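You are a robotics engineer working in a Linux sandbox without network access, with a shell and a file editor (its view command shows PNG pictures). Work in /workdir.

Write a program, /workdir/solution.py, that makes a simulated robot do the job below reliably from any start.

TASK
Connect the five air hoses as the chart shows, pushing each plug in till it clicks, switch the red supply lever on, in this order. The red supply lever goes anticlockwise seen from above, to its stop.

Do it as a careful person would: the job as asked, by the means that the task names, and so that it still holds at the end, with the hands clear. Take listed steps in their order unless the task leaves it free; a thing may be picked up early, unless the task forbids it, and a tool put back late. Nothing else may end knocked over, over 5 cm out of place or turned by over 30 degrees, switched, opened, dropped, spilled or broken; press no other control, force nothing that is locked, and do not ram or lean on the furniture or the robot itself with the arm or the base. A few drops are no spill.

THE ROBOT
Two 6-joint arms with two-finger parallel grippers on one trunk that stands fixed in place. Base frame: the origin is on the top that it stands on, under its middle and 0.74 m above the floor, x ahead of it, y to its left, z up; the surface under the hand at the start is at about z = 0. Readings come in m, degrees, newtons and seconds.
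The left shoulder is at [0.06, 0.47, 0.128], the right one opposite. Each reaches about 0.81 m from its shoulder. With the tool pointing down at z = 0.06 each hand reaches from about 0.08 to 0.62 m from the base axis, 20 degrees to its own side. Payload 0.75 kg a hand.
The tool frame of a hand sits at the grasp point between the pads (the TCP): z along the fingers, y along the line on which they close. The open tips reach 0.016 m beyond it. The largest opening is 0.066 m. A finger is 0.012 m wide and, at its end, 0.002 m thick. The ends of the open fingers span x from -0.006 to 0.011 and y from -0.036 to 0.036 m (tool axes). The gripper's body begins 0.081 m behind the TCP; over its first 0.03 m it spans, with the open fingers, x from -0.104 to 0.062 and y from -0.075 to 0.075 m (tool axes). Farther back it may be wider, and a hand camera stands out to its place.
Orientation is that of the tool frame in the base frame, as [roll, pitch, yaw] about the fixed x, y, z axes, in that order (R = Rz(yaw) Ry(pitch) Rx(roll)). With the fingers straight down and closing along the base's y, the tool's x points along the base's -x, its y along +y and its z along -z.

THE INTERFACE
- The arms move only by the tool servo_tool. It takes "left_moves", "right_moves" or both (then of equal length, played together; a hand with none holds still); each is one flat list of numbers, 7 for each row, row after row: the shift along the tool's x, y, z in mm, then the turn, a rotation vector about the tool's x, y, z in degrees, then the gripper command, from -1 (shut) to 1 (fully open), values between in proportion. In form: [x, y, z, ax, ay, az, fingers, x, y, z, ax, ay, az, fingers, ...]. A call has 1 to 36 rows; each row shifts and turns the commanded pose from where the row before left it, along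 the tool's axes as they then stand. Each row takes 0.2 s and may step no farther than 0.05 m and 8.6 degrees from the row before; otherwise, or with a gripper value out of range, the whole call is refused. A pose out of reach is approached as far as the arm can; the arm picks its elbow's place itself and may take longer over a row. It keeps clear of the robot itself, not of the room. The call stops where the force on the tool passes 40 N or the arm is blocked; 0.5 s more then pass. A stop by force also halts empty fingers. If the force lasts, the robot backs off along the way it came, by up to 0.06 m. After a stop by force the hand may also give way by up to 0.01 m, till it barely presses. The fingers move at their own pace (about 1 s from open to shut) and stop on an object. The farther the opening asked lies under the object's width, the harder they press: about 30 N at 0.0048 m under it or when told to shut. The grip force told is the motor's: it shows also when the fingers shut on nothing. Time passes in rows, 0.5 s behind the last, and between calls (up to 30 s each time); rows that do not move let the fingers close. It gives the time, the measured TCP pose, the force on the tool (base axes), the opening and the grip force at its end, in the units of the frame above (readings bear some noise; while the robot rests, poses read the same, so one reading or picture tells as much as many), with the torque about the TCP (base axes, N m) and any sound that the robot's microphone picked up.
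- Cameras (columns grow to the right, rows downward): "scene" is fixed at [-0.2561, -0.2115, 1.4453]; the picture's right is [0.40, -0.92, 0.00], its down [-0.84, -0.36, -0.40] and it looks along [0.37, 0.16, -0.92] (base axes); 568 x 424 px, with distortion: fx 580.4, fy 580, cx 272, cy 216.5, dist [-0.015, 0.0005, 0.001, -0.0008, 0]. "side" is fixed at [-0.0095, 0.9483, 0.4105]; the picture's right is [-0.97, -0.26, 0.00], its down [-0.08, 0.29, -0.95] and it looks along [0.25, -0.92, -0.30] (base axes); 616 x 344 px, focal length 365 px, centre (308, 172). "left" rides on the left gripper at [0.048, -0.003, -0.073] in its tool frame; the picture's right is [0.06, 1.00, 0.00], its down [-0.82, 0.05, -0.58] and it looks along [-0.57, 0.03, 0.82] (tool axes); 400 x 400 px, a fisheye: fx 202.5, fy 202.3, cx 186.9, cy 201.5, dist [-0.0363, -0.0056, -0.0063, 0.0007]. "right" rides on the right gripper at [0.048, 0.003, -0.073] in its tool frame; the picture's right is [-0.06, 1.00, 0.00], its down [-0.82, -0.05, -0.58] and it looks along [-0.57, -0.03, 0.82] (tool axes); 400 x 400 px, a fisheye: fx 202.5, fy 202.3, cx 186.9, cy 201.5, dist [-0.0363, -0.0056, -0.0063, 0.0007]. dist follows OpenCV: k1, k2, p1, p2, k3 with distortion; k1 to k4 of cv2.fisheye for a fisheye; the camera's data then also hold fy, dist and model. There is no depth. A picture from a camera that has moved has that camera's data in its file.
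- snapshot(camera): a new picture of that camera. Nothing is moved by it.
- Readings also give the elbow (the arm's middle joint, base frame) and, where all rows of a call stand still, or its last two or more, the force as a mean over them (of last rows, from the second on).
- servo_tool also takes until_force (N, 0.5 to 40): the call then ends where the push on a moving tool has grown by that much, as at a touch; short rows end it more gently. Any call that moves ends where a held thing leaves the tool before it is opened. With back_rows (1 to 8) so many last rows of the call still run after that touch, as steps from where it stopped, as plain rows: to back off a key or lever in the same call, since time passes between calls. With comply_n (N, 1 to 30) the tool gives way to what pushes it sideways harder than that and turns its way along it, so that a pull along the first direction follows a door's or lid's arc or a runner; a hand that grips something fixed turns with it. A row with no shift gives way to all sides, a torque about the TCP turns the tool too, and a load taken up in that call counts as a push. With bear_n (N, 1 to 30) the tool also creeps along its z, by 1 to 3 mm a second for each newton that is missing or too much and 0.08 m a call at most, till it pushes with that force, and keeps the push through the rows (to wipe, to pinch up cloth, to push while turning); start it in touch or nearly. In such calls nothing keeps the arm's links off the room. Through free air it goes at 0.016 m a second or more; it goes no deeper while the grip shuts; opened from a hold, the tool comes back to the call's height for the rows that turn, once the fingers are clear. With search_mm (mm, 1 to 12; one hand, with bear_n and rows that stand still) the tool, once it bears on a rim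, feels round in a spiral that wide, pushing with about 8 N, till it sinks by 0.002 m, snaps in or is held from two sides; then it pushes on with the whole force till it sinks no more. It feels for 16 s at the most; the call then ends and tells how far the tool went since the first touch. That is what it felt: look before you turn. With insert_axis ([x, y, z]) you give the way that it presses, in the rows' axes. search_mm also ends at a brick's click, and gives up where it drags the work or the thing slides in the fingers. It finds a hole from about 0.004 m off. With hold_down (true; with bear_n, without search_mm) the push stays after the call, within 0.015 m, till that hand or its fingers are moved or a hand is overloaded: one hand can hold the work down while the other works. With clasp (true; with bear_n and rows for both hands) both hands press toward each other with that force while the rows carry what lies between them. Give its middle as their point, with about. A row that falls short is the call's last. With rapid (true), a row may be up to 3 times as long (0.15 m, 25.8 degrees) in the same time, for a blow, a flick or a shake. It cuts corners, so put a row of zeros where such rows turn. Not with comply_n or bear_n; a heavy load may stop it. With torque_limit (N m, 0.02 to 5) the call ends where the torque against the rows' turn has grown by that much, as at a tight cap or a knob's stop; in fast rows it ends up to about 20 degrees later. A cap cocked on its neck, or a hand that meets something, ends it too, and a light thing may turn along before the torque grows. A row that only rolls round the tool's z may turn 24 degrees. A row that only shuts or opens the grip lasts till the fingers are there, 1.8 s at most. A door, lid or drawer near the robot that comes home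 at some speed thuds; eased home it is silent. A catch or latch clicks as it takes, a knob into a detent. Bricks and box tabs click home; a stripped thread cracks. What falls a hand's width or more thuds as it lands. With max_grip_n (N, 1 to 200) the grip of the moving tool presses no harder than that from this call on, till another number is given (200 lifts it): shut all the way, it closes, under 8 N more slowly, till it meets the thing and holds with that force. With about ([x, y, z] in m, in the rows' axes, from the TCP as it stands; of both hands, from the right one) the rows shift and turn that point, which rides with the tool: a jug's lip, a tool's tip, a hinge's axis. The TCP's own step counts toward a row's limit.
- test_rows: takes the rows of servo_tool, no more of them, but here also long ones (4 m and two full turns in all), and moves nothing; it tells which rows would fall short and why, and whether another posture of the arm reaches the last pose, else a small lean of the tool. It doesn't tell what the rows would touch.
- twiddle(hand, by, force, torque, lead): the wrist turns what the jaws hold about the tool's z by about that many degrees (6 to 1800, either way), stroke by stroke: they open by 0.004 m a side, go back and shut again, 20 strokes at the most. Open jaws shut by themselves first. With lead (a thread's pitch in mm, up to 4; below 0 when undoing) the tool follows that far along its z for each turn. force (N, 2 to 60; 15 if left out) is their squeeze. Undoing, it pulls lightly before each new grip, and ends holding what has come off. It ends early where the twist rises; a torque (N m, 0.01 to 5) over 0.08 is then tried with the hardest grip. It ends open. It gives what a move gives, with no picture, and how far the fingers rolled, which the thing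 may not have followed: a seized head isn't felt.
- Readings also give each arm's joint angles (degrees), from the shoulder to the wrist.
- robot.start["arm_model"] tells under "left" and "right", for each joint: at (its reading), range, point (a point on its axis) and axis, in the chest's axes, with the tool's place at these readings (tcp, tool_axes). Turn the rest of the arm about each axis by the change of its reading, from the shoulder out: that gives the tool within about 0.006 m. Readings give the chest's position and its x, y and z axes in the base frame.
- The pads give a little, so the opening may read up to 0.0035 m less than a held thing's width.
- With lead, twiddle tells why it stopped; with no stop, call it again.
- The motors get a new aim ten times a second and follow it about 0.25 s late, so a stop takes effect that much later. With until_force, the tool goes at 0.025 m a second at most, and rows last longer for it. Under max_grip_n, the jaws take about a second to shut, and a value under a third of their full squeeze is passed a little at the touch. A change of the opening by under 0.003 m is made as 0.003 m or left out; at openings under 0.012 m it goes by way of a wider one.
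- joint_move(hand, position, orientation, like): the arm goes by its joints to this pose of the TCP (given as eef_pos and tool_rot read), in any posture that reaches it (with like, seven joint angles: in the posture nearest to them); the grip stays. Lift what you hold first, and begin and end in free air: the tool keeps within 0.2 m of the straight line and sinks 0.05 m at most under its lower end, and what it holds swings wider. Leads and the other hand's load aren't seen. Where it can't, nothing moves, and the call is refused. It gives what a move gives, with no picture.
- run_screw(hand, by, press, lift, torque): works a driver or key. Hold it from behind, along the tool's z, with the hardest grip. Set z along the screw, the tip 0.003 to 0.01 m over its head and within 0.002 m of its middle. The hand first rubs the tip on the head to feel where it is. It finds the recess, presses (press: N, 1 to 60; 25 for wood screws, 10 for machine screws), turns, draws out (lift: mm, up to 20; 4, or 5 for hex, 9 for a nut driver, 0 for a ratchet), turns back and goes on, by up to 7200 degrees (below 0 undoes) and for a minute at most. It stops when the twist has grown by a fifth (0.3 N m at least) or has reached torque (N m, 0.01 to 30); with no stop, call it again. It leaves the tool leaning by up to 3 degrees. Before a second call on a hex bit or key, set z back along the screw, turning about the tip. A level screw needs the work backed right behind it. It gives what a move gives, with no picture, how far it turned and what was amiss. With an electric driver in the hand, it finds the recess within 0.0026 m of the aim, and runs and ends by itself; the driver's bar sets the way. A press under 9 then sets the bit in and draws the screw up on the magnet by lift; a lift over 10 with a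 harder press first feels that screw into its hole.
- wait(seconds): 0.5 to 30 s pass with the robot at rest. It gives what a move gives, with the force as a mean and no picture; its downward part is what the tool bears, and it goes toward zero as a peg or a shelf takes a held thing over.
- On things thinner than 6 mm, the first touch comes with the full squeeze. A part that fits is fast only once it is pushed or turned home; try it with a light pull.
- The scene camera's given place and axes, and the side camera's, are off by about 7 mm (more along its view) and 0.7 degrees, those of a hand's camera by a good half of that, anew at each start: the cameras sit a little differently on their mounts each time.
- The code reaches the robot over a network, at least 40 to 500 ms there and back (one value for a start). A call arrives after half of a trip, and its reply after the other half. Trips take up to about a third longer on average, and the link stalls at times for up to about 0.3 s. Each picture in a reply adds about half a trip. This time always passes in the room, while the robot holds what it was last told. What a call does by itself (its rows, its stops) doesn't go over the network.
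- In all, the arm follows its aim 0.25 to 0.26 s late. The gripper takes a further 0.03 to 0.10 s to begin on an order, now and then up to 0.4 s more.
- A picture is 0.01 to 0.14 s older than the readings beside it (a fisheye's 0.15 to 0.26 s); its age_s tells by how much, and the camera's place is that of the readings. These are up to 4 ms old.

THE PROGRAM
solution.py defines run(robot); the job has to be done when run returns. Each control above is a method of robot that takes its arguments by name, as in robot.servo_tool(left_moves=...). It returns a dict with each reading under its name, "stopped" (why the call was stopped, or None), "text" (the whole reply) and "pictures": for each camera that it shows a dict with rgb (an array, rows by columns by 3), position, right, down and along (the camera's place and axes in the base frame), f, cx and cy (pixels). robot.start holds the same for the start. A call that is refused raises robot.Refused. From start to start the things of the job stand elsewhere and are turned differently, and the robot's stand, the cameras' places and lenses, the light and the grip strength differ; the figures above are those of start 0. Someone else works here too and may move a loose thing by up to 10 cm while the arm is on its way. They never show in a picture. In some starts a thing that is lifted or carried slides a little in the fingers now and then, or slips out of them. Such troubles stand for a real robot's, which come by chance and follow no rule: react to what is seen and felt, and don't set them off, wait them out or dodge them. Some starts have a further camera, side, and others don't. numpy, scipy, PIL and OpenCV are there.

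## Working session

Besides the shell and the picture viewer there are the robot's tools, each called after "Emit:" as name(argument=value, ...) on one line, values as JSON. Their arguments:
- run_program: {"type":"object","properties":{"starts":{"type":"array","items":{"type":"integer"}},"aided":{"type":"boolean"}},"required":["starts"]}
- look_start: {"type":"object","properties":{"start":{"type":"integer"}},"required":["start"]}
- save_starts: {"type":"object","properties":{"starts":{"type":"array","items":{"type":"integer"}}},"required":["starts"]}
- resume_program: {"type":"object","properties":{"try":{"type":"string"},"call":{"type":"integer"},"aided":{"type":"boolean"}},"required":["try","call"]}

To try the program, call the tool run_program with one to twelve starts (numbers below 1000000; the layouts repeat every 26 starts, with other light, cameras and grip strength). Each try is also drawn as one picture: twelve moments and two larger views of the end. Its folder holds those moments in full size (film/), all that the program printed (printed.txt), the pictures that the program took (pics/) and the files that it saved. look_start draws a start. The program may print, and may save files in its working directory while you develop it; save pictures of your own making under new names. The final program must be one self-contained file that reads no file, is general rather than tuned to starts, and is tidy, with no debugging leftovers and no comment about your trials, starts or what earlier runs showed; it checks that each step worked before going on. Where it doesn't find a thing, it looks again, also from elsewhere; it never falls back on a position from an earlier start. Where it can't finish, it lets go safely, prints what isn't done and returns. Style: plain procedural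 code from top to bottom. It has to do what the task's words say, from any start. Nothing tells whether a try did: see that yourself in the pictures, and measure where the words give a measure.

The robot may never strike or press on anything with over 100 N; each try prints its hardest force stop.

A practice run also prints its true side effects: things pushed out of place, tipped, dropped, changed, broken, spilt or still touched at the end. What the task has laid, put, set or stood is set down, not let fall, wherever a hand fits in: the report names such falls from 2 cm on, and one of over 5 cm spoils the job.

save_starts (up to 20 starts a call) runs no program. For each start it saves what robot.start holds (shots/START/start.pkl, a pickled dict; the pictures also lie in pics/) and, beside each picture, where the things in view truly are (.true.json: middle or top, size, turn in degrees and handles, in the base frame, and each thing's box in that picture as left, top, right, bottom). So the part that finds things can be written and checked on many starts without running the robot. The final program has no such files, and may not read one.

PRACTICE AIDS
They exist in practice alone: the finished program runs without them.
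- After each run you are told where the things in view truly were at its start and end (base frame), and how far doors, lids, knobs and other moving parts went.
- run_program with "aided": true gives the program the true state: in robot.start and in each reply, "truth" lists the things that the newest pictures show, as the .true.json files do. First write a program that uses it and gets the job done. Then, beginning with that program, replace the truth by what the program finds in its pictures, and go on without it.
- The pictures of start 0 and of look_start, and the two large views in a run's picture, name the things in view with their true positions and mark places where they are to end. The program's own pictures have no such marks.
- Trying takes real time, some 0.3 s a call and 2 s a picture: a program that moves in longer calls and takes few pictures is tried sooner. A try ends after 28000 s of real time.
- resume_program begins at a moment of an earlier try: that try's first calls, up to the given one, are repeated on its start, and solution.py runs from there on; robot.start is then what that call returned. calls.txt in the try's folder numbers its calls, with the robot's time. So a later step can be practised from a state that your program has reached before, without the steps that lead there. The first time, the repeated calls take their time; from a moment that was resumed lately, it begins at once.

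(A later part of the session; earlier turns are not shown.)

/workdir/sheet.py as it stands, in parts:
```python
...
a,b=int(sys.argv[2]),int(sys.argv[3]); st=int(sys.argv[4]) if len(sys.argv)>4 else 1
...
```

Emit:
run_program(starts=[402,403,404,405,406,407,408,409,410,411,412,413])

```text
start 402: the program ran to its end; ended at 1481 s after 833 calls; force stops 0; side effects: none; picture: runs/038_start402/film.png
truly, at the start (base frame, m): green air hose middle [0.218, 0.233, 0.003]; green hose plug middle [0.235, 0.415, 0.008], turned 90.0 degrees; green hose plug middle [0.201, 0.051, 0.008], turned 32.0 degrees; blue air hose middle [0.184, -0.305, 0.003]; blue hose plug middle [0.185, -0.122, 0.008], turned 67.0 degrees; blue hose plug middle [0.183, -0.488, 0.008], turned 37.0 degrees; yellow air hose middle [0.2, 0.346, 0.003]; yellow hose plug middle [0.236, 0.525, 0.008], turned 35.0 degrees; yellow hose plug middle [0.163, 0.166, 0.008], turned 49.0 degrees; red air hose middle [0.041, 0.133, 0.003]; red hose plug middle [0.011, 0.313, 0.008], turned 69.0 degrees; red hose plug middle [0.07, -0.048, 0.008], turned 54.0 degrees; black air hose middle [0.125, -0.172, 0.003]; black hose plug middle [0.126, 0.011, 0.008], turned 95.0 degrees; black hose plug middle [0.124, -0.355, 0.008], turned 37.0 degrees; red supply lever middle [0.319, 0.155, 0.09], turned to 0.0 degrees (shut 0.0, open 90.0)
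truly, at the end (base frame, m): green air hose middle [0.164, 0.233, 0.024]; green hose plug middle [0.262, 0.264, 0.045], turned -106.0 degrees; green hose plug middle [0.262, 0.194, 0.045], turned -111.0 degrees; blue air hose middle [0.165, 0.091, 0.026]; blue hose plug middle [0.262, 0.144, 0.045], turned -114.0 degrees; blue hose plug middle [0.262, 0.027, 0.045], turned -140.0 degrees; yellow air hose middle [0.184, 0.193, 0.035]; yellow hose plug middle [0.262, 0.309, 0.045], turned -71.0 degrees; yellow hose plug middle [0.262, 0.074, 0.045], turned 81.0 degrees; red air hose middle [0.165, -0.074, 0.027]; red hose plug middle [0.262, -0.019, 0.045], turned 90.0 degrees; red hose plug middle [0.262, -0.139, 0.045], turned 90.0 degrees; black air hose middle [0.247, -0.117, 0.018]; black hose plug middle [0.262, -0.066, 0.045], turned -90.0 degrees; black hose plug middle [0.262, -0.266, 0.008], turned 173.0 degrees; red supply lever middle [0.319, 0.155, 0.09], turned to 0.0 degrees (shut 0.0, open 90.0)
truly, parts that move: red supply lever turns from 0 (shut) to 90 (open) degrees: 0 at the start, 0 to 0 on the way, 0 at the end
The chart says: green START 1 to SUPPLY P1, blue SUPPLY P2 to MAIN 1, yellow START 2 to MAIN 14, red MAIN 4 to CYLINDER A, black MAIN 2 to CYLINDER B
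The green hose has clicked into START 1
The green hose has clicked into SUPPLY P1
The blue hose has clicked into SUPPLY P2
The blue hose has clicked into MAIN 1
The yellow hose has clicked into MAIN 14
The yellow hose has clicked into START 2
The black hose has clicked into MAIN 2
The red hose has clicked into CYLINDER A
The red hose has clicked into MAIN 4
Not done: black hose to CYLINDER B; the supply lever is left off

start 403: the program ran to its end; ended at 1095 s after 644 calls; force stops 0; side effects: none; picture: runs/038_start403/film.png
truly, at the start (base frame, m): green air hose middle [0.354, 0.308, 0.003]; green hose plug middle [0.358, 0.491, 0.008], turned 94.0 degrees; green hose plug middle [0.35, 0.125, 0.008], turned 36.0 degrees; blue air hose middle [0.109, -0.121, 0.003]; blue hose plug middle [0.091, 0.062, 0.008], turned 72.0 degrees; blue hose plug middle [0.126, -0.303, 0.008], turned 42.0 degrees; yellow air hose middle [0.126, 0.096, 0.003]; yellow hose plug middle [0.111, 0.278, 0.008], turned 51.0 degrees; yellow hose plug middle [0.142, -0.086, 0.008], turned 65.0 degrees; red air hose middle [0.262, 0.255, 0.003]; red hose plug middle [0.31, 0.432, 0.008], turned 45.0 degrees; red hose plug middle [0.215, 0.079, 0.008], turned 30.0 degrees; black air hose middle [0.321, -0.268, 0.003]; black hose plug middle [0.29, -0.087, 0.008], turned 105.0 degrees; black hose plug middle [0.352, -0.448, 0.008], turned 47.0 degrees; red supply lever middle [0.419, 0.155, 0.09], turned to 0.0 degrees (shut 0.0, open 90.0)
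truly, at the end (base frame, m): green air hose middle [0.263, 0.233, 0.024]; green hose plug middle [0.362, 0.264, 0.045], turned -115.0 degrees; green hose plug middle [0.362, 0.194, 0.045], turned 115.0 degrees; blue air hose middle [0.264, 0.094, 0.03]; blue hose plug middle [0.362, 0.144, 0.045], turned -98.0 degrees; blue hose plug middle [0.362, 0.027, 0.045], turned 90.0 degrees; yellow air hose middle [0.284, 0.194, 0.034]; yellow hose plug middle [0.362, 0.309, 0.045], turned -94.0 degrees; yellow hose plug middle [0.362, 0.074, 0.045], turned 86.0 degrees; red air hose middle [0.265, -0.074, 0.028]; red hose plug middle [0.362, -0.019, 0.045], turned 99.0 degrees; red hose plug middle [0.362, -0.139, 0.045], turned 145.0 degrees; black air hose middle [0.273, -0.155, 0.029]; black hose plug middle [0.362, -0.066, 0.045], turned 25.0 degrees; black hose plug middle [0.362, -0.253, 0.045], turned 7.0 degrees; red supply lever middle [0.433, 0.169, 0.09], turned to 90.0 degrees (shut 0.0, open 90.0)
truly, parts that move: red supply lever turns from 0 (shut) to 90 (open) degrees: 0 at the start, 0 to 90 on the way, 90 at the end
The chart says: green START 1 to SUPPLY P1, blue SUPPLY P2 to MAIN 1, yellow START 2 to MAIN 14, red MAIN 4 to CYLINDER A, black MAIN 2 to CYLINDER B
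The black hose has clicked into CYLINDER B
The black hose has clicked into MAIN 2
The red hose has clicked into MAIN 4
The red hose has clicked into CYLINDER A
The green hose has clicked into START 1
The green hose has clicked into SUPPLY P1
The yellow hose has clicked into START 2
The yellow hose has clicked into MAIN 14
The blue hose has clicked into SUPPLY P2
The blue hose has clicked into MAIN 1
All five hoses are connected and the supply is on.

start 404: the program ran to its end; ended at 1172 s after 733 calls; force stops 0; side effects: none; picture: runs/038_start404/film.png
truly, at the start (base frame, m): green air hose middle [0.298, 0.225, 0.003]; green hose plug middle [0.304, 0.408, 0.008], turned 93.0 degrees; green hose plug middle [0.291, 0.043, 0.008], turned 36.0 degrees; blue air hose middle [0.256, -0.259, 0.003]; blue hose plug middle [0.309, -0.083, 0.008], turned -139.0 degrees; blue hose plug middle [0.197, -0.433, 0.008], turned -112.0 degrees; yellow air hose middle [0.171, 0.126, 0.003]; yellow hose plug middle [0.163, 0.309, 0.008], turned 37.0 degrees; yellow hose plug middle [0.18, -0.057, 0.008], turned 51.0 degrees; red air hose middle [0.245, 0.235, 0.003]; red hose plug middle [0.258, 0.417, 0.008], turned 55.0 degrees; red hose plug middle [0.232, 0.052, 0.008], turned 40.0 degrees; black air hose middle [0.233, -0.172, 0.005]; black hose plug middle [0.193, 0.006, 0.008], turned -175.0 degrees; black hose plug middle [0.27, -0.351, 0.008], turned 65.0 degrees; red supply lever middle [0.419, 0.155, 0.09], turned to 0.0 degrees (shut 0.0, open 90.0)
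truly, at the end (base frame, m): green air hose middle [0.263, 0.233, 0.024]; green hose plug middle [0.362, 0.264, 0.045], turned -95.0 degrees; green hose plug middle [0.362, 0.194, 0.045], turned -155.0 degrees; blue air hose middle [0.264, 0.094, 0.034]; blue hose plug middle [0.362, 0.144, 0.045], turned -24.0 degrees; blue hose plug middle [0.362, 0.027, 0.045], turned 87.0 degrees; yellow air hose middle [0.284, 0.193, 0.035]; yellow hose plug middle [0.362, 0.309, 0.045], turned -91.0 degrees; yellow hose plug middle [0.362, 0.074, 0.045], turned -90.0 degrees; red air hose middle [0.264, -0.075, 0.03]; red hose plug middle [0.362, -0.019, 0.045], turned 61.0 degrees; red hose plug middle [0.362, -0.139, 0.045], turned -83.0 degrees; black air hose middle [0.274, -0.156, 0.029]; black hose plug middle [0.362, -0.066, 0.045], turned -90.0 degrees; black hose plug middle [0.362, -0.253, 0.045], turned -90.0 degrees; red supply lever middle [0.433, 0.169, 0.09], turned to 90.0 degrees (shut 0.0, open 90.0)
truly, parts that move: red supply lever turns from 0 (shut) to 90 (open) degrees: 0 at the start, 0 to 90 on the way, 90 at the end
The chart says: green START 1 to SUPPLY P1, blue SUPPLY P2 to MAIN 1, yellow START 2 to MAIN 14, red MAIN 4 to CYLINDER A, black MAIN 2 to CYLINDER B
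The green hose has clicked into START 1
The green hose has clicked into SUPPLY P1
The yellow hose has clicked into START 2
The yellow hose has clicked into MAIN 14
The black hose has clicked into MAIN 2
The black hose has clicked into CYLINDER B
The blue hose has clicked into MAIN 1
The blue hose has clicked into SUPPLY P2
The red hose has clicked into CYLINDER A
The red hose has clicked into MAIN 4
All five hoses are connected and the supply is on.

start 405: the program ran to its end; ended at 1023 s after 608 calls; force stops 0; side effects: none; picture: runs/038_start405/film.png
truly, at the start (base frame, m): green air hose middle [0.329, 0.269, 0.003]; green hose plug middle [0.319, 0.452, 0.008], turned 98.0 degrees; green hose plug middle [0.338, 0.087, 0.008], turned 41.0 degrees; blue air hose middle [0.12, -0.135, 0.003]; blue hose plug middle [0.139, 0.047, 0.008], turned 61.0 degrees; blue hose plug middle [0.1, -0.317, 0.008], turned 31.0 degrees; yellow air hose middle [0.187, 0.238, 0.003]; yellow hose plug middle [0.181, 0.421, 0.008], turned 48.0 degrees; yellow hose plug middle [0.193, 0.055, 0.008], turned 62.0 degrees; red air hose middle [0.264, 0.227, 0.003]; red hose plug middle [0.238, 0.408, 0.008], turned 68.0 degrees; red hose plug middle [0.289, 0.046, 0.008], turned 53.0 degrees; black air hose middle [0.318, -0.23, 0.003]; black hose plug middle [0.344, -0.049, 0.008], turned 87.0 degrees; black hose plug middle [0.291, -0.411, 0.008], turned 29.0 degrees; red supply lever middle [0.419, 0.155, 0.09], turned to 0.0 degrees (shut 0.0, open 90.0)
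truly, at the end (base frame, m): green air hose middle [0.263, 0.235, 0.024]; green hose plug middle [0.362, 0.264, 0.045], turned -98.0 degrees; green hose plug middle [0.362, 0.194, 0.045], turned -87.0 degrees; blue air hose middle [0.266, 0.092, 0.025]; blue hose plug middle [0.362, 0.144, 0.045], turned -83.0 degrees; blue hose plug middle [0.362, 0.027, 0.045], turned 77.0 degrees; yellow air hose middle [0.284, 0.193, 0.035]; yellow hose plug middle [0.362, 0.309, 0.045], turned -100.0 degrees; yellow hose plug middle [0.362, 0.074, 0.045], turned 133.0 degrees; red air hose middle [0.264, -0.073, 0.032]; red hose plug middle [0.362, -0.019, 0.045], turned 90.0 degrees; red hose plug middle [0.362, -0.139, 0.045], turned 90.0 degrees; black air hose middle [0.272, -0.156, 0.03]; black hose plug middle [0.362, -0.066, 0.045], turned 94.0 degrees; black hose plug middle [0.362, -0.253, 0.045], turned -165.0 degrees; red supply lever middle [0.433, 0.169, 0.09], turned to 90.0 degrees (shut 0.0, open 90.0)
truly, parts that move: red supply lever turns from 0 (shut) to 90 (open) degrees: 0 at the start, 0 to 90 on the way, 90 at the end
The chart says: green START 1 to SUPPLY P1, blue SUPPLY P2 to MAIN 1, yellow START 2 to MAIN 14, red MAIN 4 to CYLINDER A, black MAIN 2 to CYLINDER B
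The black hose has clicked into MAIN 2
The black hose has clicked into CYLINDER B
The green hose has clicked into SUPPLY P1
The green hose has clicked into START 1
The blue hose has clicked into SUPPLY P2
The blue hose has clicked into MAIN 1
The yellow hose has clicked into START 2
The yellow hose has clicked into MAIN 14
The red hose has clicked into MAIN 4
The red hose has clicked into CYLINDER A
All five hoses are connected and the supply is on.

start 406: the program ran to its end; ended at 1144 s after 626 calls; force stops 0; side effects: none; picture: runs/038_start406/film.png
truly, at the start (base frame, m): green air hose middle [0.283, 0.159, 0.003]; green hose plug middle [0.269, 0.342, 0.008], turned -137.0 degrees; green hose plug middle [0.268, -0.021, 0.008], turned -72.0 degrees; blue air hose middle [0.119, -0.149, 0.003]; blue hose plug middle [0.176, 0.022, 0.008], turned 102.0 degrees; blue hose plug middle [0.093, -0.33, 0.008], turned 12.0 degrees; yellow air hose middle [0.131, 0.126, 0.003]; yellow hose plug middle [0.141, 0.308, 0.008], turned -6.0 degrees; yellow hose plug middle [0.105, -0.055, 0.008], turned -158.0 degrees; red air hose middle [0.233, 0.255, 0.003]; red hose plug middle [0.225, 0.438, 0.008], turned 62.0 degrees; red hose plug middle [0.24, 0.073, 0.008], turned 47.0 degrees; black air hose middle [0.318, -0.109, 0.003]; black hose plug middle [0.311, 0.074, 0.008], turned -137.0 degrees; black hose plug middle [0.333, -0.292, 0.008], turned -25.0 degrees; red supply lever middle [0.419, 0.155, 0.09], turned to 0.0 degrees (shut 0.0, open 90.0)
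truly, at the end (base frame, m): green air hose middle [0.263, 0.232, 0.024]; green hose plug middle [0.362, 0.264, 0.045], turned 93.0 degrees; green hose plug middle [0.362, 0.194, 0.045], turned 107.0 degrees; blue air hose middle [0.265, 0.091, 0.026]; blue hose plug middle [0.361, 0.144, 0.045], turned 114.0 degrees; blue hose plug middle [0.362, 0.027, 0.045], turned 90.0 degrees; yellow air hose middle [0.284, 0.194, 0.035]; yellow hose plug middle [0.362, 0.309, 0.045], turned 127.0 degrees; yellow hose plug middle [0.362, 0.074, 0.045], turned 129.0 degrees; red air hose middle [0.266, -0.075, 0.025]; red hose plug middle [0.362, -0.019, 0.045], turned 104.0 degrees; red hose plug middle [0.362, -0.139, 0.045], turned -109.0 degrees; black air hose middle [0.272, -0.156, 0.03]; black hose plug middle [0.362, -0.066, 0.045], turned 90.0 degrees; black hose plug middle [0.362, -0.253, 0.045], turned -94.0 degrees; red supply lever middle [0.433, 0.169, 0.09], turned to 90.0 degrees (shut 0.0, open 90.0)
truly, parts that move: red supply lever turns from 0 (shut) to 90 (open) degrees: 0 at the start, 0 to 90 on the way, 90 at the end
The chart says: green START 1 to SUPPLY P1, blue SUPPLY P2 to MAIN 1, yellow START 2 to MAIN 14, red MAIN 4 to CYLINDER A, black MAIN 2 to CYLINDER B
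The green hose has clicked into START 1
The green hose has clicked into SUPPLY P1
The blue hose has clicked into SUPPLY P2
The blue hose has clicked into MAIN 1
The yellow hose has clicked into START 2
The yellow hose has clicked into MAIN 14
The red hose has clicked into MAIN 4
The red hose has clicked into CYLINDER A
The black hose has clicked into CYLINDER B
The black hose has clicked into MAIN 2
All five hoses are connected and the supply is on.

start 407: the program ran to its end; ended at 1685 s after 858 calls; force stops 0; side effects: none; picture: runs/038_start407/film.png
truly, at the start (base frame, m): green air hose middle [0.324, 0.143, 0.003]; green hose plug middle [0.326, 0.326, 0.008], turned 41.0 degrees; green hose plug middle [0.315, -0.039, 0.008], turned 74.0 degrees; blue air hose middle [0.119, -0.096, 0.003]; blue hose plug middle [0.092, 0.085, 0.008], turned 75.0 degrees; blue hose plug middle [0.147, -0.277, 0.008], turned 45.0 degrees; yellow air hose middle [0.297, 0.302, 0.004]; yellow hose plug middle [0.25, 0.479, 0.008], turned 10.0 degrees; yellow hose plug middle [0.346, 0.126, 0.008], turned 105.0 degrees; red air hose middle [0.18, 0.165, 0.003]; red hose plug middle [0.22, 0.344, 0.008], turned 47.0 degrees; red hose plug middle [0.141, -0.014, 0.008], turned 32.0 degrees; black air hose middle [0.256, -0.2, 0.003]; black hose plug middle [0.231, -0.019, 0.008], turned 103.0 degrees; black hose plug middle [0.28, -0.381, 0.008], turned 45.0 degrees; red supply lever middle [0.419, 0.155, 0.09], turned to 0.0 degrees (shut 0.0, open 90.0)
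truly, at the end (base frame, m): green air hose middle [0.263, 0.232, 0.024]; green hose plug middle [0.362, 0.264, 0.045], turned -144.0 degrees; green hose plug middle [0.362, 0.194, 0.045], turned 105.0 degrees; blue air hose middle [0.265, 0.093, 0.026]; blue hose plug middle [0.362, 0.144, 0.045], turned -86.0 degrees; blue hose plug middle [0.362, 0.027, 0.045], turned 90.0 degrees; yellow air hose middle [0.284, 0.194, 0.035]; yellow hose plug middle [0.362, 0.309, 0.045], turned -88.0 degrees; yellow hose plug middle [0.362, 0.074, 0.045], turned 106.0 degrees; red air hose middle [0.265, -0.076, 0.028]; red hose plug middle [0.362, -0.019, 0.045], turned 89.0 degrees; red hose plug middle [0.362, -0.139, 0.045], turned 90.0 degrees; black air hose middle [0.273, -0.156, 0.029]; black hose plug middle [0.362, -0.066, 0.045], turned 91.0 degrees; black hose plug middle [0.362, -0.253, 0.045], turned -87.0 degrees; red supply lever middle [0.433, 0.169, 0.09], turned to 90.0 degrees (shut 0.0, open 90.0)
truly, parts that move: red supply lever turns from 0 (shut) to 90 (open) degrees: 0 at the start, 0 to 90 on the way, 90 at the end
The chart says: green START 1 to SUPPLY P1, blue SUPPLY P2 to MAIN 1, yellow START 2 to MAIN 14, red MAIN 4 to CYLINDER A, black MAIN 2 to CYLINDER B
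The black hose has clicked into MAIN 2
The black hose has clicked into CYLINDER B
The red hose has clicked into CYLINDER A
The red hose has clicked into MAIN 4
The green hose has clicked into START 1
The green hose has clicked into SUPPLY P1
The blue hose has clicked into MAIN 1
The blue hose has clicked into SUPPLY P2
The yellow hose has clicked into START 2
The yellow hose has clicked into MAIN 14
All five hoses are connected and the supply is on.

start 408: the program ran to its end; ended at 1186 s after 710 calls; force stops 0; side effects: none; picture: runs/038_start408/film.png
truly, at the start (base frame, m): green air hose middle [0.307, 0.167, 0.003]; green hose plug middle [0.296, 0.35, 0.008], turned 98.0 degrees; green hose plug middle [0.318, -0.016, 0.008], turned 41.0 degrees; blue air hose middle [0.275, -0.361, 0.003]; blue hose plug middle [0.222, -0.186, 0.008], turned -37.0 degrees; blue hose plug middle [0.33, -0.536, 0.008], turned 5.0 degrees; yellow air hose middle [0.174, 0.094, 0.003]; yellow hose plug middle [0.13, 0.269, 0.008], turned 102.0 degrees; yellow hose plug middle [0.208, -0.082, 0.008], turned 129.0 degrees; red air hose middle [0.195, 0.111, 0.005]; red hose plug middle [0.206, 0.291, 0.008], turned 44.0 degrees; red hose plug middle [0.144, -0.064, 0.008], turned 36.0 degrees; black air hose middle [0.276, -0.199, 0.003]; black hose plug middle [0.255, -0.017, 0.008], turned 168.0 degrees; black hose plug middle [0.305, -0.38, 0.008], turned 6.0 degrees; red supply lever middle [0.419, 0.105, 0.09], turned to 0.0 degrees (shut 0.0, open 90.0)
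truly, at the end (base frame, m): green air hose middle [0.263, 0.185, 0.024]; green hose plug middle [0.362, 0.214, 0.045], turned -73.0 degrees; green hose plug middle [0.362, 0.144, 0.045], turned 82.0 degrees; blue air hose middle [0.265, 0.042, 0.026]; blue hose plug middle [0.362, 0.094, 0.045], turned 93.0 degrees; blue hose plug middle [0.362, -0.023, 0.045], turned 91.0 degrees; yellow air hose middle [0.284, 0.143, 0.035]; yellow hose plug middle [0.362, 0.259, 0.045], turned 67.0 degrees; yellow hose plug middle [0.362, 0.024, 0.045], turned 73.0 degrees; red air hose middle [0.265, -0.124, 0.027]; red hose plug middle [0.362, -0.069, 0.045], turned 91.0 degrees; red hose plug middle [0.362, -0.189, 0.045], turned -155.0 degrees; black air hose middle [0.273, -0.205, 0.029]; black hose plug middle [0.362, -0.116, 0.045], turned 89.0 degrees; black hose plug middle [0.362, -0.303, 0.045], turned 60.0 degrees; red supply lever middle [0.433, 0.119, 0.09], turned to 90.0 degrees (shut 0.0, open 90.0)
truly, parts that move: red supply lever turns from 0 (shut) to 90 (open) degrees: 0 at the start, 0 to 90 on the way, 90 at the end
The chart says: green START 1 to SUPPLY P1, blue SUPPLY P2 to MAIN 1, yellow START 2 to MAIN 14, red MAIN 4 to CYLINDER A, black MAIN 2 to CYLINDER B
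The black hose has clicked into MAIN 2
The black hose has clicked into CYLINDER B
The green hose has clicked into SUPPLY P1
The green hose has clicked into START 1
The blue hose has clicked into SUPPLY P2
The blue hose has clicked into MAIN 1
The yellow hose has clicked into START 2
The yellow hose has clicked into MAIN 14
The red hose has clicked into CYLINDER A
The red hose has clicked into MAIN 4
All five hoses are connected and the supply is on.

start 409: the program ran to its end; ended at 935 s after 589 calls; force stops 0; side effects: none; picture: runs/038_start409/film.png
truly, at the start (base frame, m): green air hose middle [0.312, 0.216, 0.003]; green hose plug middle [0.293, 0.398, 0.008], turned 101.0 degrees; green hose plug middle [0.33, 0.034, 0.008], turned 44.0 degrees; blue air hose middle [0.228, -0.296, 0.005]; blue hose plug middle [0.247, -0.114, 0.008], turned 33.0 degrees; blue hose plug middle [0.231, -0.479, 0.008], turned 180.0 degrees; yellow air hose middle [0.219, 0.309, 0.005]; yellow hose plug middle [0.268, 0.485, 0.008], turned 107.0 degrees; yellow hose plug middle [0.169, 0.134, 0.008], turned 38.0 degrees; red air hose middle [0.223, 0.23, 0.003]; red hose plug middle [0.202, 0.411, 0.008], turned 80.0 degrees; red hose plug middle [0.243, 0.049, 0.008], turned 60.0 degrees; black air hose middle [0.228, -0.238, 0.003]; black hose plug middle [0.174, -0.065, 0.008], turned 108.0 degrees; black hose plug middle [0.276, -0.413, 0.008], turned 80.0 degrees; red supply lever middle [0.419, 0.155, 0.09], turned to 0.0 degrees (shut 0.0, open 90.0)
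truly, at the end (base frame, m): green air hose middle [0.263, 0.234, 0.024]; green hose plug middle [0.362, 0.264, 0.045], turned -92.0 degrees; green hose plug middle [0.362, 0.194, 0.045], turned -90.0 degrees; blue air hose middle [0.266, 0.092, 0.025]; blue hose plug middle [0.362, 0.144, 0.045], turned 38.0 degrees; blue hose plug middle [0.362, 0.027, 0.045], turned 86.0 degrees; yellow air hose middle [0.284, 0.194, 0.035]; yellow hose plug middle [0.362, 0.309, 0.045], turned 75.0 degrees; yellow hose plug middle [0.362, 0.074, 0.045], turned 94.0 degrees; red air hose middle [0.265, -0.075, 0.028]; red hose plug middle [0.362, -0.019, 0.045], turned -84.0 degrees; red hose plug middle [0.362, -0.139, 0.045], turned -29.0 degrees; black air hose middle [0.273, -0.156, 0.028]; black hose plug middle [0.362, -0.066, 0.045], turned 93.0 degrees; black hose plug middle [0.362, -0.253, 0.045], turned -108.0 degrees; red supply lever middle [0.433, 0.169, 0.09], turned to 90.0 degrees (shut 0.0, open 90.0)
truly, parts that move: red supply lever turns from 0 (shut) to 90 (open) degrees: 0 at the start, 0 to 90 on the way, 90 at the end
The chart says: green START 1 to SUPPLY P1, blue SUPPLY P2 to MAIN 1, yellow START 2 to MAIN 14, red MAIN 4 to CYLINDER A, black MAIN 2 to CYLINDER B
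The black hose has clicked into MAIN 2
The black hose has clicked into CYLINDER B
The red hose has clicked into CYLINDER A
The red hose has clicked into MAIN 4
The green hose has clicked into SUPPLY P1
The green hose has clicked into START 1
The blue hose has clicked into MAIN 1
The blue hose has clicked into SUPPLY P2
The yellow hose has clicked into START 2
The yellow hose has clicked into MAIN 14
All five hoses are connected and the supply is on.

start 410: the program ran to its end; ended at 1070 s after 569 calls; force stops 0; side effects: none; picture: runs/038_start410/film.png
truly, at the start (base frame, m): green air hose middle [0.309, 0.24, 0.003]; green hose plug middle [0.314, 0.423, 0.008], turned 93.0 degrees; green hose plug middle [0.303, 0.057, 0.008], turned 36.0 degrees; blue air hose middle [0.182, -0.305, 0.003]; blue hose plug middle [0.146, -0.125, 0.008], turned 78.0 degrees; blue hose plug middle [0.219, -0.484, 0.008], turned 48.0 degrees; yellow air hose middle [0.164, 0.175, 0.003]; yellow hose plug middle [0.176, 0.357, 0.008], turned 43.0 degrees; yellow hose plug middle [0.153, -0.008, 0.008], turned 57.0 degrees; red air hose middle [0.238, 0.221, 0.003]; red hose plug middle [0.251, 0.403, 0.008], turned 55.0 degrees; red hose plug middle [0.225, 0.038, 0.008], turned 40.0 degrees; black air hose middle [0.298, -0.299, 0.003]; black hose plug middle [0.284, -0.117, 0.008], turned 99.0 degrees; black hose plug middle [0.312, -0.482, 0.008], turned 42.0 degrees; red supply lever middle [0.419, 0.105, 0.09], turned to 0.0 degrees (shut 0.0, open 90.0)
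truly, at the end (base frame, m): green air hose middle [0.263, 0.186, 0.024]; green hose plug middle [0.362, 0.214, 0.045], turned -61.0 degrees; green hose plug middle [0.362, 0.144, 0.045], turned 85.0 degrees; blue air hose middle [0.264, 0.042, 0.029]; blue hose plug middle [0.362, 0.094, 0.045], turned -126.0 degrees; blue hose plug middle [0.362, -0.023, 0.045], turned 29.0 degrees; yellow air hose middle [0.284, 0.144, 0.034]; yellow hose plug middle [0.362, 0.259, 0.045], turned -144.0 degrees; yellow hose plug middle [0.362, 0.024, 0.045], turned 90.0 degrees; red air hose middle [0.265, -0.122, 0.029]; red hose plug middle [0.362, -0.069, 0.045], turned 90.0 degrees; red hose plug middle [0.362, -0.189, 0.045], turned -156.0 degrees; black air hose middle [0.273, -0.206, 0.029]; black hose plug middle [0.362, -0.116, 0.045], turned 92.0 degrees; black hose plug middle [0.362, -0.303, 0.045], turned 80.0 degrees; red supply lever middle [0.433, 0.119, 0.09], turned to 90.0 degrees (shut 0.0, open 90.0)
truly, parts that move: red supply lever turns from 0 (shut) to 90 (open) degrees: 0 at the start, 0 to 90 on the way, 90 at the end
The chart says: green START 1 to SUPPLY P1, blue SUPPLY P2 to MAIN 1, yellow START 2 to MAIN 14, red MAIN 4 to CYLINDER A, black MAIN 2 to CYLINDER B
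The black hose has clicked into CYLINDER B
The black hose has clicked into MAIN 2
The red hose has clicked into CYLINDER A
The red hose has clicked into MAIN 4
The green hose has clicked into SUPPLY P1
The green hose has clicked into START 1
The yellow hose has clicked into START 2
The yellow hose has clicked into MAIN 14
The blue hose has clicked into MAIN 1
The blue hose has clicked into SUPPLY P2
All five hoses are connected and the supply is on.

start 411: the program ran to its end; ended at 1542 s after 776 calls; force stops 0; side effects: none; picture: runs/038_start411/film.png
truly, at the start (base frame, m): green air hose middle [0.2, 0.103, 0.004]; green hose plug middle [0.255, 0.278, 0.008], turned 72.0 degrees; green hose plug middle [0.146, -0.071, 0.008], turned 28.0 degrees; blue air hose middle [0.12, -0.143, 0.003]; blue hose plug middle [0.128, 0.04, 0.008], turned 64.0 degrees; blue hose plug middle [0.112, -0.326, 0.008], turned 34.0 degrees; yellow air hose middle [0.287, 0.303, 0.003]; yellow hose plug middle [0.24, 0.479, 0.008], turned 62.0 degrees; yellow hose plug middle [0.335, 0.126, 0.008], turned 75.0 degrees; red air hose middle [0.212, 0.254, 0.003]; red hose plug middle [0.181, 0.434, 0.008], turned 67.0 degrees; red hose plug middle [0.244, 0.074, 0.008], turned 59.0 degrees; black air hose middle [0.277, -0.176, 0.003]; black hose plug middle [0.222, -0.002, 0.008], turned 113.0 degrees; black hose plug middle [0.333, -0.35, 0.008], turned 55.0 degrees; red supply lever middle [0.419, 0.155, 0.09], turned to 0.0 degrees (shut 0.0, open 90.0)
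truly, at the end (base frame, m): green air hose middle [0.276, 0.203, 0.025]; green hose plug middle [0.362, 0.264, 0.045], turned 91.0 degrees; green hose plug middle [0.362, 0.194, 0.045], turned 88.0 degrees; blue air hose middle [0.265, 0.092, 0.026]; blue hose plug middle [0.362, 0.144, 0.045], turned 92.0 degrees; blue hose plug middle [0.362, 0.027, 0.045], turned 103.0 degrees; yellow air hose middle [0.284, 0.193, 0.035]; yellow hose plug middle [0.362, 0.309, 0.045], turned -113.0 degrees; yellow hose plug middle [0.362, 0.074, 0.045], turned -138.0 degrees; red air hose middle [0.266, -0.076, 0.024]; red hose plug middle [0.362, -0.019, 0.045], turned -94.0 degrees; red hose plug middle [0.362, -0.139, 0.045], turned 58.0 degrees; black air hose middle [0.273, -0.157, 0.027]; black hose plug middle [0.362, -0.066, 0.045], turned 93.0 degrees; black hose plug middle [0.362, -0.253, 0.045], turned 170.0 degrees; red supply lever middle [0.433, 0.169, 0.09], turned to 90.0 degrees (shut 0.0, open 90.0)
truly, parts that move: red supply lever turns from 0 (shut) to 90 (open) degrees: 0 at the start, 0 to 90 on the way, 90 at the end
The chart says: green START 1 to SUPPLY P1, blue SUPPLY P2 to MAIN 1, yellow START 2 to MAIN 14, red MAIN 4 to CYLINDER A, black MAIN 2 to CYLINDER B
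The black hose has clicked into CYLINDER B
The black hose has clicked into MAIN 2
The red hose has clicked into MAIN 4
The red hose has clicked into CYLINDER A
The blue hose has clicked into SUPPLY P2
The blue hose has clicked into MAIN 1
The green hose has clicked into START 1
The green hose has clicked into SUPPLY P1
The yellow hose has clicked into MAIN 14
The yellow hose has clicked into START 2
All five hoses are connected and the supply is on.

start 412: the program ran to its end; ended at 1242 s after 677 calls; force stops 0; side effects: none; picture: runs/038_start412/film.png
truly, at the start (base frame, m): green air hose middle [0.318, 0.248, 0.003]; green hose plug middle [0.307, 0.431, 0.008], turned 105.0 degrees; green hose plug middle [0.33, 0.066, 0.008], turned 42.0 degrees; blue air hose middle [0.161, -0.233, 0.003]; blue hose plug middle [0.121, -0.054, 0.008], turned 80.0 degrees; blue hose plug middle [0.201, -0.411, 0.008], turned 50.0 degrees; yellow air hose middle [0.216, 0.197, 0.004]; yellow hose plug middle [0.158, 0.371, 0.008], turned 148.0 degrees; yellow hose plug middle [0.275, 0.024, 0.008], turned 109.0 degrees; red air hose middle [0.272, 0.171, 0.003]; red hose plug middle [0.329, 0.345, 0.008], turned 71.0 degrees; red hose plug middle [0.215, -0.003, 0.008], turned -9.0 degrees; black air hose middle [0.305, -0.217, 0.003]; black hose plug middle [0.34, -0.037, 0.008], turned 84.0 degrees; black hose plug middle [0.27, -0.396, 0.008], turned 27.0 degrees; red supply lever middle [0.419, 0.155, 0.09], turned to 0.0 degrees (shut 0.0, open 90.0)
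truly, at the end (base frame, m): green air hose middle [0.263, 0.235, 0.025]; green hose plug middle [0.362, 0.264, 0.045], turned -48.0 degrees; green hose plug middle [0.362, 0.194, 0.045], turned -15.0 degrees; blue air hose middle [0.265, 0.091, 0.026]; blue hose plug middle [0.362, 0.144, 0.045], turned 88.0 degrees; blue hose plug middle [0.362, 0.027, 0.045], turned 90.0 degrees; yellow air hose middle [0.284, 0.194, 0.035]; yellow hose plug middle [0.362, 0.309, 0.045], turned 128.0 degrees; yellow hose plug middle [0.362, 0.074, 0.045], turned 86.0 degrees; red air hose middle [0.265, -0.073, 0.028]; red hose plug middle [0.362, -0.019, 0.045], turned 89.0 degrees; red hose plug middle [0.362, -0.139, 0.045], turned 90.0 degrees; black air hose middle [0.273, -0.155, 0.029]; black hose plug middle [0.362, -0.066, 0.045], turned -92.0 degrees; black hose plug middle [0.362, -0.253, 0.045], turned 50.0 degrees; red supply lever middle [0.433, 0.169, 0.09], turned to 90.0 degrees (shut 0.0, open 90.0)
truly, parts that move: red supply lever turns from 0 (shut) to 90 (open) degrees: 0 at the start, 0 to 90 on the way, 90 at the end
The chart says: green START 1 to SUPPLY P1, blue SUPPLY P2 to MAIN 1, yellow START 2 to MAIN 14, red MAIN 4 to CYLINDER A, black MAIN 2 to CYLINDER B
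The black hose has clicked into MAIN 2
The black hose has clicked into CYLINDER B
The red hose has clicked into CYLINDER A
The red hose has clicked into MAIN 4
The green hose has clicked into SUPPLY P1
The green hose has clicked into START 1
The blue hose has clicked into MAIN 1
The blue hose has clicked into SUPPLY P2
The yellow hose has clicked into START 2
The yellow hose has clicked into MAIN 14
All five hoses are connected and the supply is on.

start 413: the program ran to its end; ended at 1171 s after 710 calls; force stops 0; side effects: none; picture: runs/038_start413/film.png
truly, at the start (base frame, m): green air hose middle [0.309, 0.178, 0.003]; green hose plug middle [0.314, 0.361, 0.008], turned 92.0 degrees; green hose plug middle [0.304, -0.005, 0.008], turned 35.0 degrees; blue air hose middle [0.068, -0.107, 0.003]; blue hose plug middle [0.102, 0.072, 0.008], turned 56.0 degrees; blue hose plug middle [0.034, -0.287, 0.008], turned 26.0 degrees; yellow air hose middle [0.182, 0.279, 0.003]; yellow hose plug middle [0.197, 0.461, 0.008], turned 42.0 degrees; yellow hose plug middle [0.167, 0.096, 0.008], turned 56.0 degrees; red air hose middle [0.329, 0.347, 0.003]; red hose plug middle [0.325, 0.53, 0.008], turned 61.0 degrees; red hose plug middle [0.332, 0.164, 0.008], turned 46.0 degrees; black air hose middle [0.291, -0.256, 0.003]; black hose plug middle [0.304, -0.073, 0.008], turned 91.0 degrees; black hose plug middle [0.279, -0.438, 0.008], turned 34.0 degrees; red supply lever middle [0.419, 0.155, 0.09], turned to 0.0 degrees (shut 0.0, open 90.0)
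truly, at the end (base frame, m): green air hose middle [0.263, 0.232, 0.024]; green hose plug middle [0.362, 0.264, 0.045], turned -79.0 degrees; green hose plug middle [0.362, 0.194, 0.045], turned 66.0 degrees; blue air hose middle [0.265, 0.092, 0.026]; blue hose plug middle [0.362, 0.144, 0.045], turned 92.0 degrees; blue hose plug middle [0.362, 0.027, 0.045], turned 90.0 degrees; yellow air hose middle [0.284, 0.193, 0.035]; yellow hose plug middle [0.362, 0.309, 0.045], turned 144.0 degrees; yellow hose plug middle [0.362, 0.074, 0.045], turned 114.0 degrees; red air hose middle [0.265, -0.074, 0.027]; red hose plug middle [0.362, -0.019, 0.045], turned 130.0 degrees; red hose plug middle [0.362, -0.139, 0.045], turned 79.0 degrees; black air hose middle [0.273, -0.156, 0.027]; black hose plug middle [0.362, -0.066, 0.045], turned 70.0 degrees; black hose plug middle [0.362, -0.253, 0.045], turned -88.0 degrees; red supply lever middle [0.433, 0.169, 0.09], turned to 90.0 degrees (shut 0.0, open 90.0)
truly, parts that move: red supply lever turns from 0 (shut) to 90 (open) degrees: 0 at the start, 0 to 90 on the way, 90 at the end
The chart says: green START 1 to SUPPLY P1, blue SUPPLY P2 to MAIN 1, yellow START 2 to MAIN 14, red MAIN 4 to CYLINDER A, black MAIN 2 to CYLINDER B
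The black hose has clicked into MAIN 2
The black hose has clicked into CYLINDER B
The red hose has clicked into CYLINDER A
The red hose has clicked into MAIN 4
The green hose has clicked into START 1
The green hose has clicked into SUPPLY P1
The blue hose has clicked into SUPPLY P2
The blue hose has clicked into MAIN 1
The yellow hose has clicked into MAIN 14
The yellow hose has clicked into START 2
All five hoses are connected and the supply is on.
```

```bash
cd /workdir; cat sheet.py; ls runs/038_start402/pics/*.png | wc -l; ls runs/038_start402/pics | grep png | tr '\n' ' ' | cut -c1-2500; python3 - <<'E'
import cv2
im=cv2.imread('/workdir/runs/038_start402/film.png'); cv2.imwrite('/workdir/v/b.png',im)
E
```

```text
import cv2,glob,numpy as np,sys
fs=sorted(glob.glob('runs/%s/pics/*.png'%sys.argv[1]),key=lambda f:int(f.split('/')[-1].split('_')[0]))
a,b=int(sys.argv[2]),int(sys.argv[3]); st=int(sys.argv[4]) if len(sys.argv)>4 else 1
sel=[f for f in fs if a<=int(f.split('/')[-1].split('_')[0])<=b][::st]
print(len(sel))
ims=[]
for f in sel[:20]:
    im=cv2.resize(cv2.imread(f),(300,300)); cv2.putText(im,f.split('/')[-1][:-4],(2,14),0,0.5,(0,255,255),1); ims.append(im)
while len(ims)%5: ims.append(ims[0]*0)
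cv2.imwrite('v/a.png',np.vstack([np.hstack(ims[i:i+5]) for i in range(0,len(ims),5)]))
174
000_left.png 000_right.png 000_scene.png 000_side.png 003_scene.png 005_left.png 008_left.png 010_left.png 012_left.png 015_left.png 017_left.png 020_left.png 022_left.png 025_left.png 027_left.png 030_right.png 032_right.png 035_right.png 037_right.png 039_right.png 042_right.png 044_right.png 047_right.png 049_right.png 052_right.png 055_right.png 057_left.png 060_left.png 066_right.png 071_left.png 076_right.png 081_left.png 098_left.png 101_left.png 102_right.png 105_right.png 110_left.png 115_right.png 119_left.png 124_right.png 129_left.png 134_right.png 139_left.png 143_right.png 148_left.png 150_left.png 158_left.png 166_left.png 187_left.png 190_left.png 191_right.png 194_right.png 198_left.png 203_right.png 207_left.png 210_left.png 217_left.png 224_left.png 246_left.png 249_left.png 250_right.png 252_right.png 256_left.png 261_right.png 265_left.png 270_right.png 274_left.png 278_right.png 283_left.png 287_right.png 291_left.png 296_right.png 311_right.png 314_right.png 315_left.png 317_left.png 321_right.png 326_left.png 330_right.png 334_left.png 339_right.png 343_left.png 347_right.png 351_left.png 356_right.png 360_left.png 367_left.png 375_left.png 395_left.png 398_left.png 399_right.png 401_right.png 406_left.png 410_right.png 414_left.png 419_right.png 423_left.png 427_right.png 431_left.png 436_right.png 440_left.png 442_left.png 449_left.png 456_left.png 473_left.png 503_left.png 534_left.png 570_left.png 573_left.png 574_right.png 576_right.png 580_left.png 585_right.png 589_left.png 592_left.png 600_left.png 607_left.png 628_left.png 631_left.png 632_right.png 634_left.png 644_left.png 648_left.png 649_right.png 651_left.png 658_left.png 665_left.png 684_left.png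 687_left.png 688_right.png 691_right.png 698_right.png 705_right.png 725_right.png 728_right.png 729_left.png 731_left.png 736_right.png 740_left.png 742_left.png 756_left.png 759_left.png 760_right.png 762_right.png 770_right.png 777_right.png 797_right.png 800_right.png 801_left.png 803_right.png 810_right.png 818_right.png 838_right.png 841_right.png 842_left.png 844_right.png 847_right.png 848_left.png 850_left.png 854_right.png 858_left.png 863_right.png 867_left.png 869_left.png 871_left.png 873_left.png 875_left.png 877_left.png 881_right.png 883_right.png 885_right.png 887_right.png 890_right.png 891_left.png 
```

View /workdir/runs/038_start402/film.png

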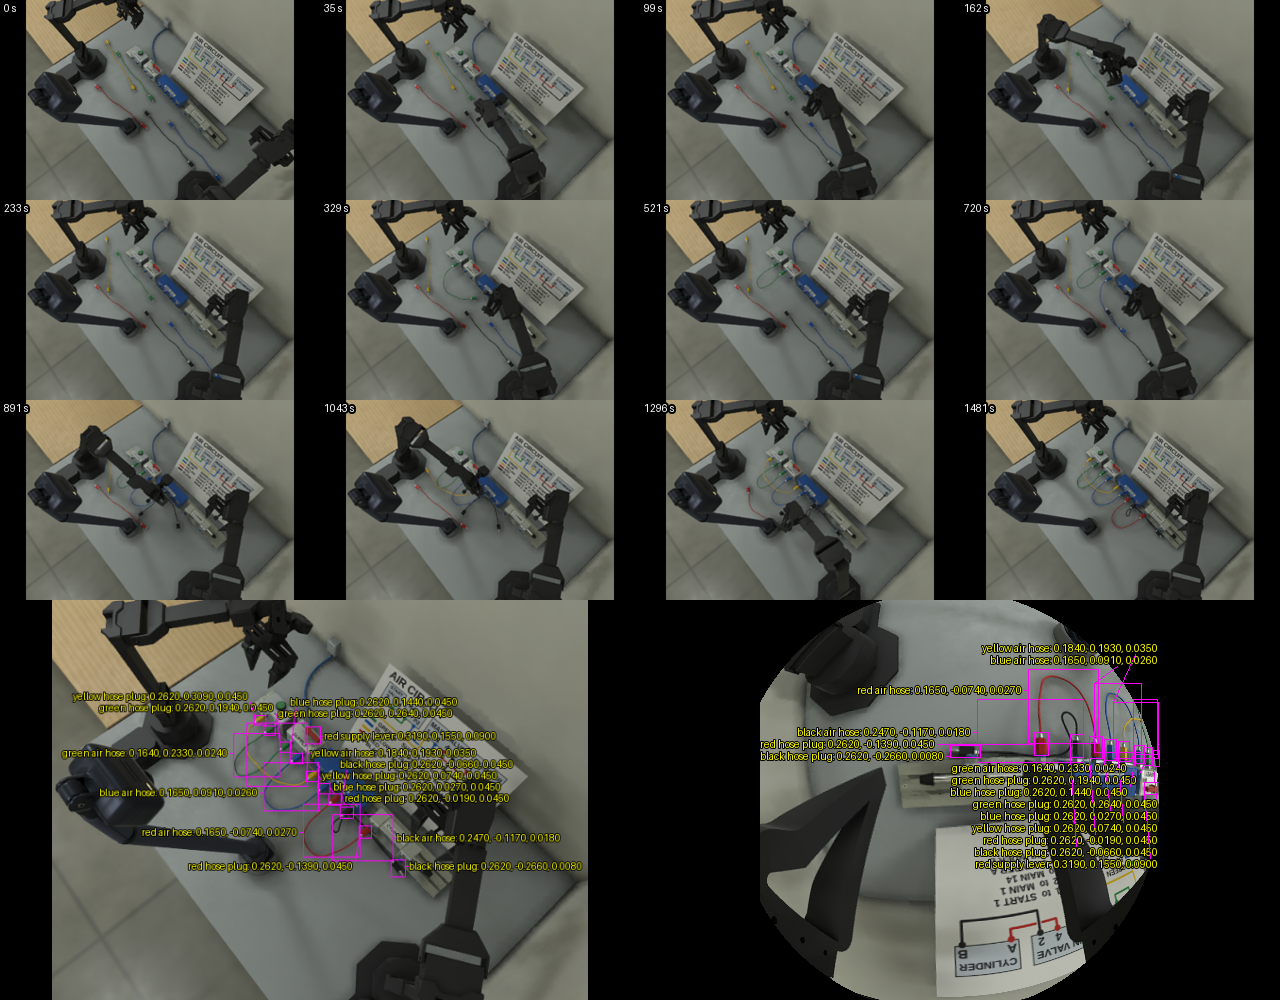

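```bash
cd /workdir; python3 - <<'E'
import cv2,numpy as np
n='632_right 644_left 648_left 649_right 651_left 658_left 665_left 687_left 688_right 691_right 698_right 705_right 725_right 728_right 736_right 841_right 847_right 854_right'.split()
ims=[]
for f in n:
    im=cv2.resize(cv2.imread('runs/038_start402/pics/%s.png'%f),(280,280)); cv2.putText(im,f,(2,14),0,0.5,(0,255,255),1); ims.append(im)
cv2.imwrite('v/a.png',np.vstack([np.hstack(ims[i:i+6]) for i in range(0,18,6)]))
E
grep -n "def " src/40_plan.py | tr '\n' ' '
```

```text
9:def seated_box(port): 15:def room_for_hand(job, place, angles, opening): 28:def grip_place(place, angles): 36:def seating_lean(job, arm, port, pitch, spare=0.02): 46:def clutter_cost(plug, opening, skew): 55:def hose_end(job, colour, port): 60:def bent_yaw(job, yaw, end): 65:def grasps(job, arm, plug, port=None): 104:def trouble(job, plug, angles): 113:def flat(place): 117:def flats(things): 121:def phasor(yaw): 125:def on_rail(job, points): 129:def ramp(value, low, high): 133:def free_ports(job, colour): 137:def seated_end(job, port): 142:def anchor_of(job, colour): 147:def other_end(job, plug): 154:def hose_lines(starts, end): 162:def end_yaw(lines): 167:def carrying_paths(job, starts, places): 175:def shoving_cost(paths, loose_ends, length): 184:def dragged(job, lines, places, turns): 203:def loop_line(job, colour): 208:def inside_loop(job, colour, points): 214:def near_loops(job, points, margin): 220:def gap_between(paths, line): 226:def line_of(job, colour): 230:def note_lines(job): 242:def riders_on(job, colour): 249:def awkwardness(job, colour, lines, port): 262:def at_rail_foot(job, port, points, far): 268:def aftermath(job, colour, lines, port): 280:def prospects(job, colour, lines): 289:def covering_cost(job, colour, other, lines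): 299:def hindrances(job): 305:def hindrance_of(table, colour): 309:def sweeping_cost(job, colour, tracks): 317:def winding_cost(job, plug, places): 331:def pinning_cost(job, colour, lines): 337:def leaving_cost(job, plug, lines, focus): 359:def resting_places(job, plug, focus): 385:def laying_angles(job, grasp, spot): 394:def fits_at(job, arm, place, angles): 400:def pinned_length(job, plug): 406:def lifting_cost(job, plug): 412:def lever_arm(job, arm, port): 417:def seatings(job, plug, focus): 431:def shiftings(job, plug, focus): 442:def pulls_from(job, plug, pinch): 459:def tuggings(job, plug, focus): 475:def moves_for(job, plug, focus): 
```

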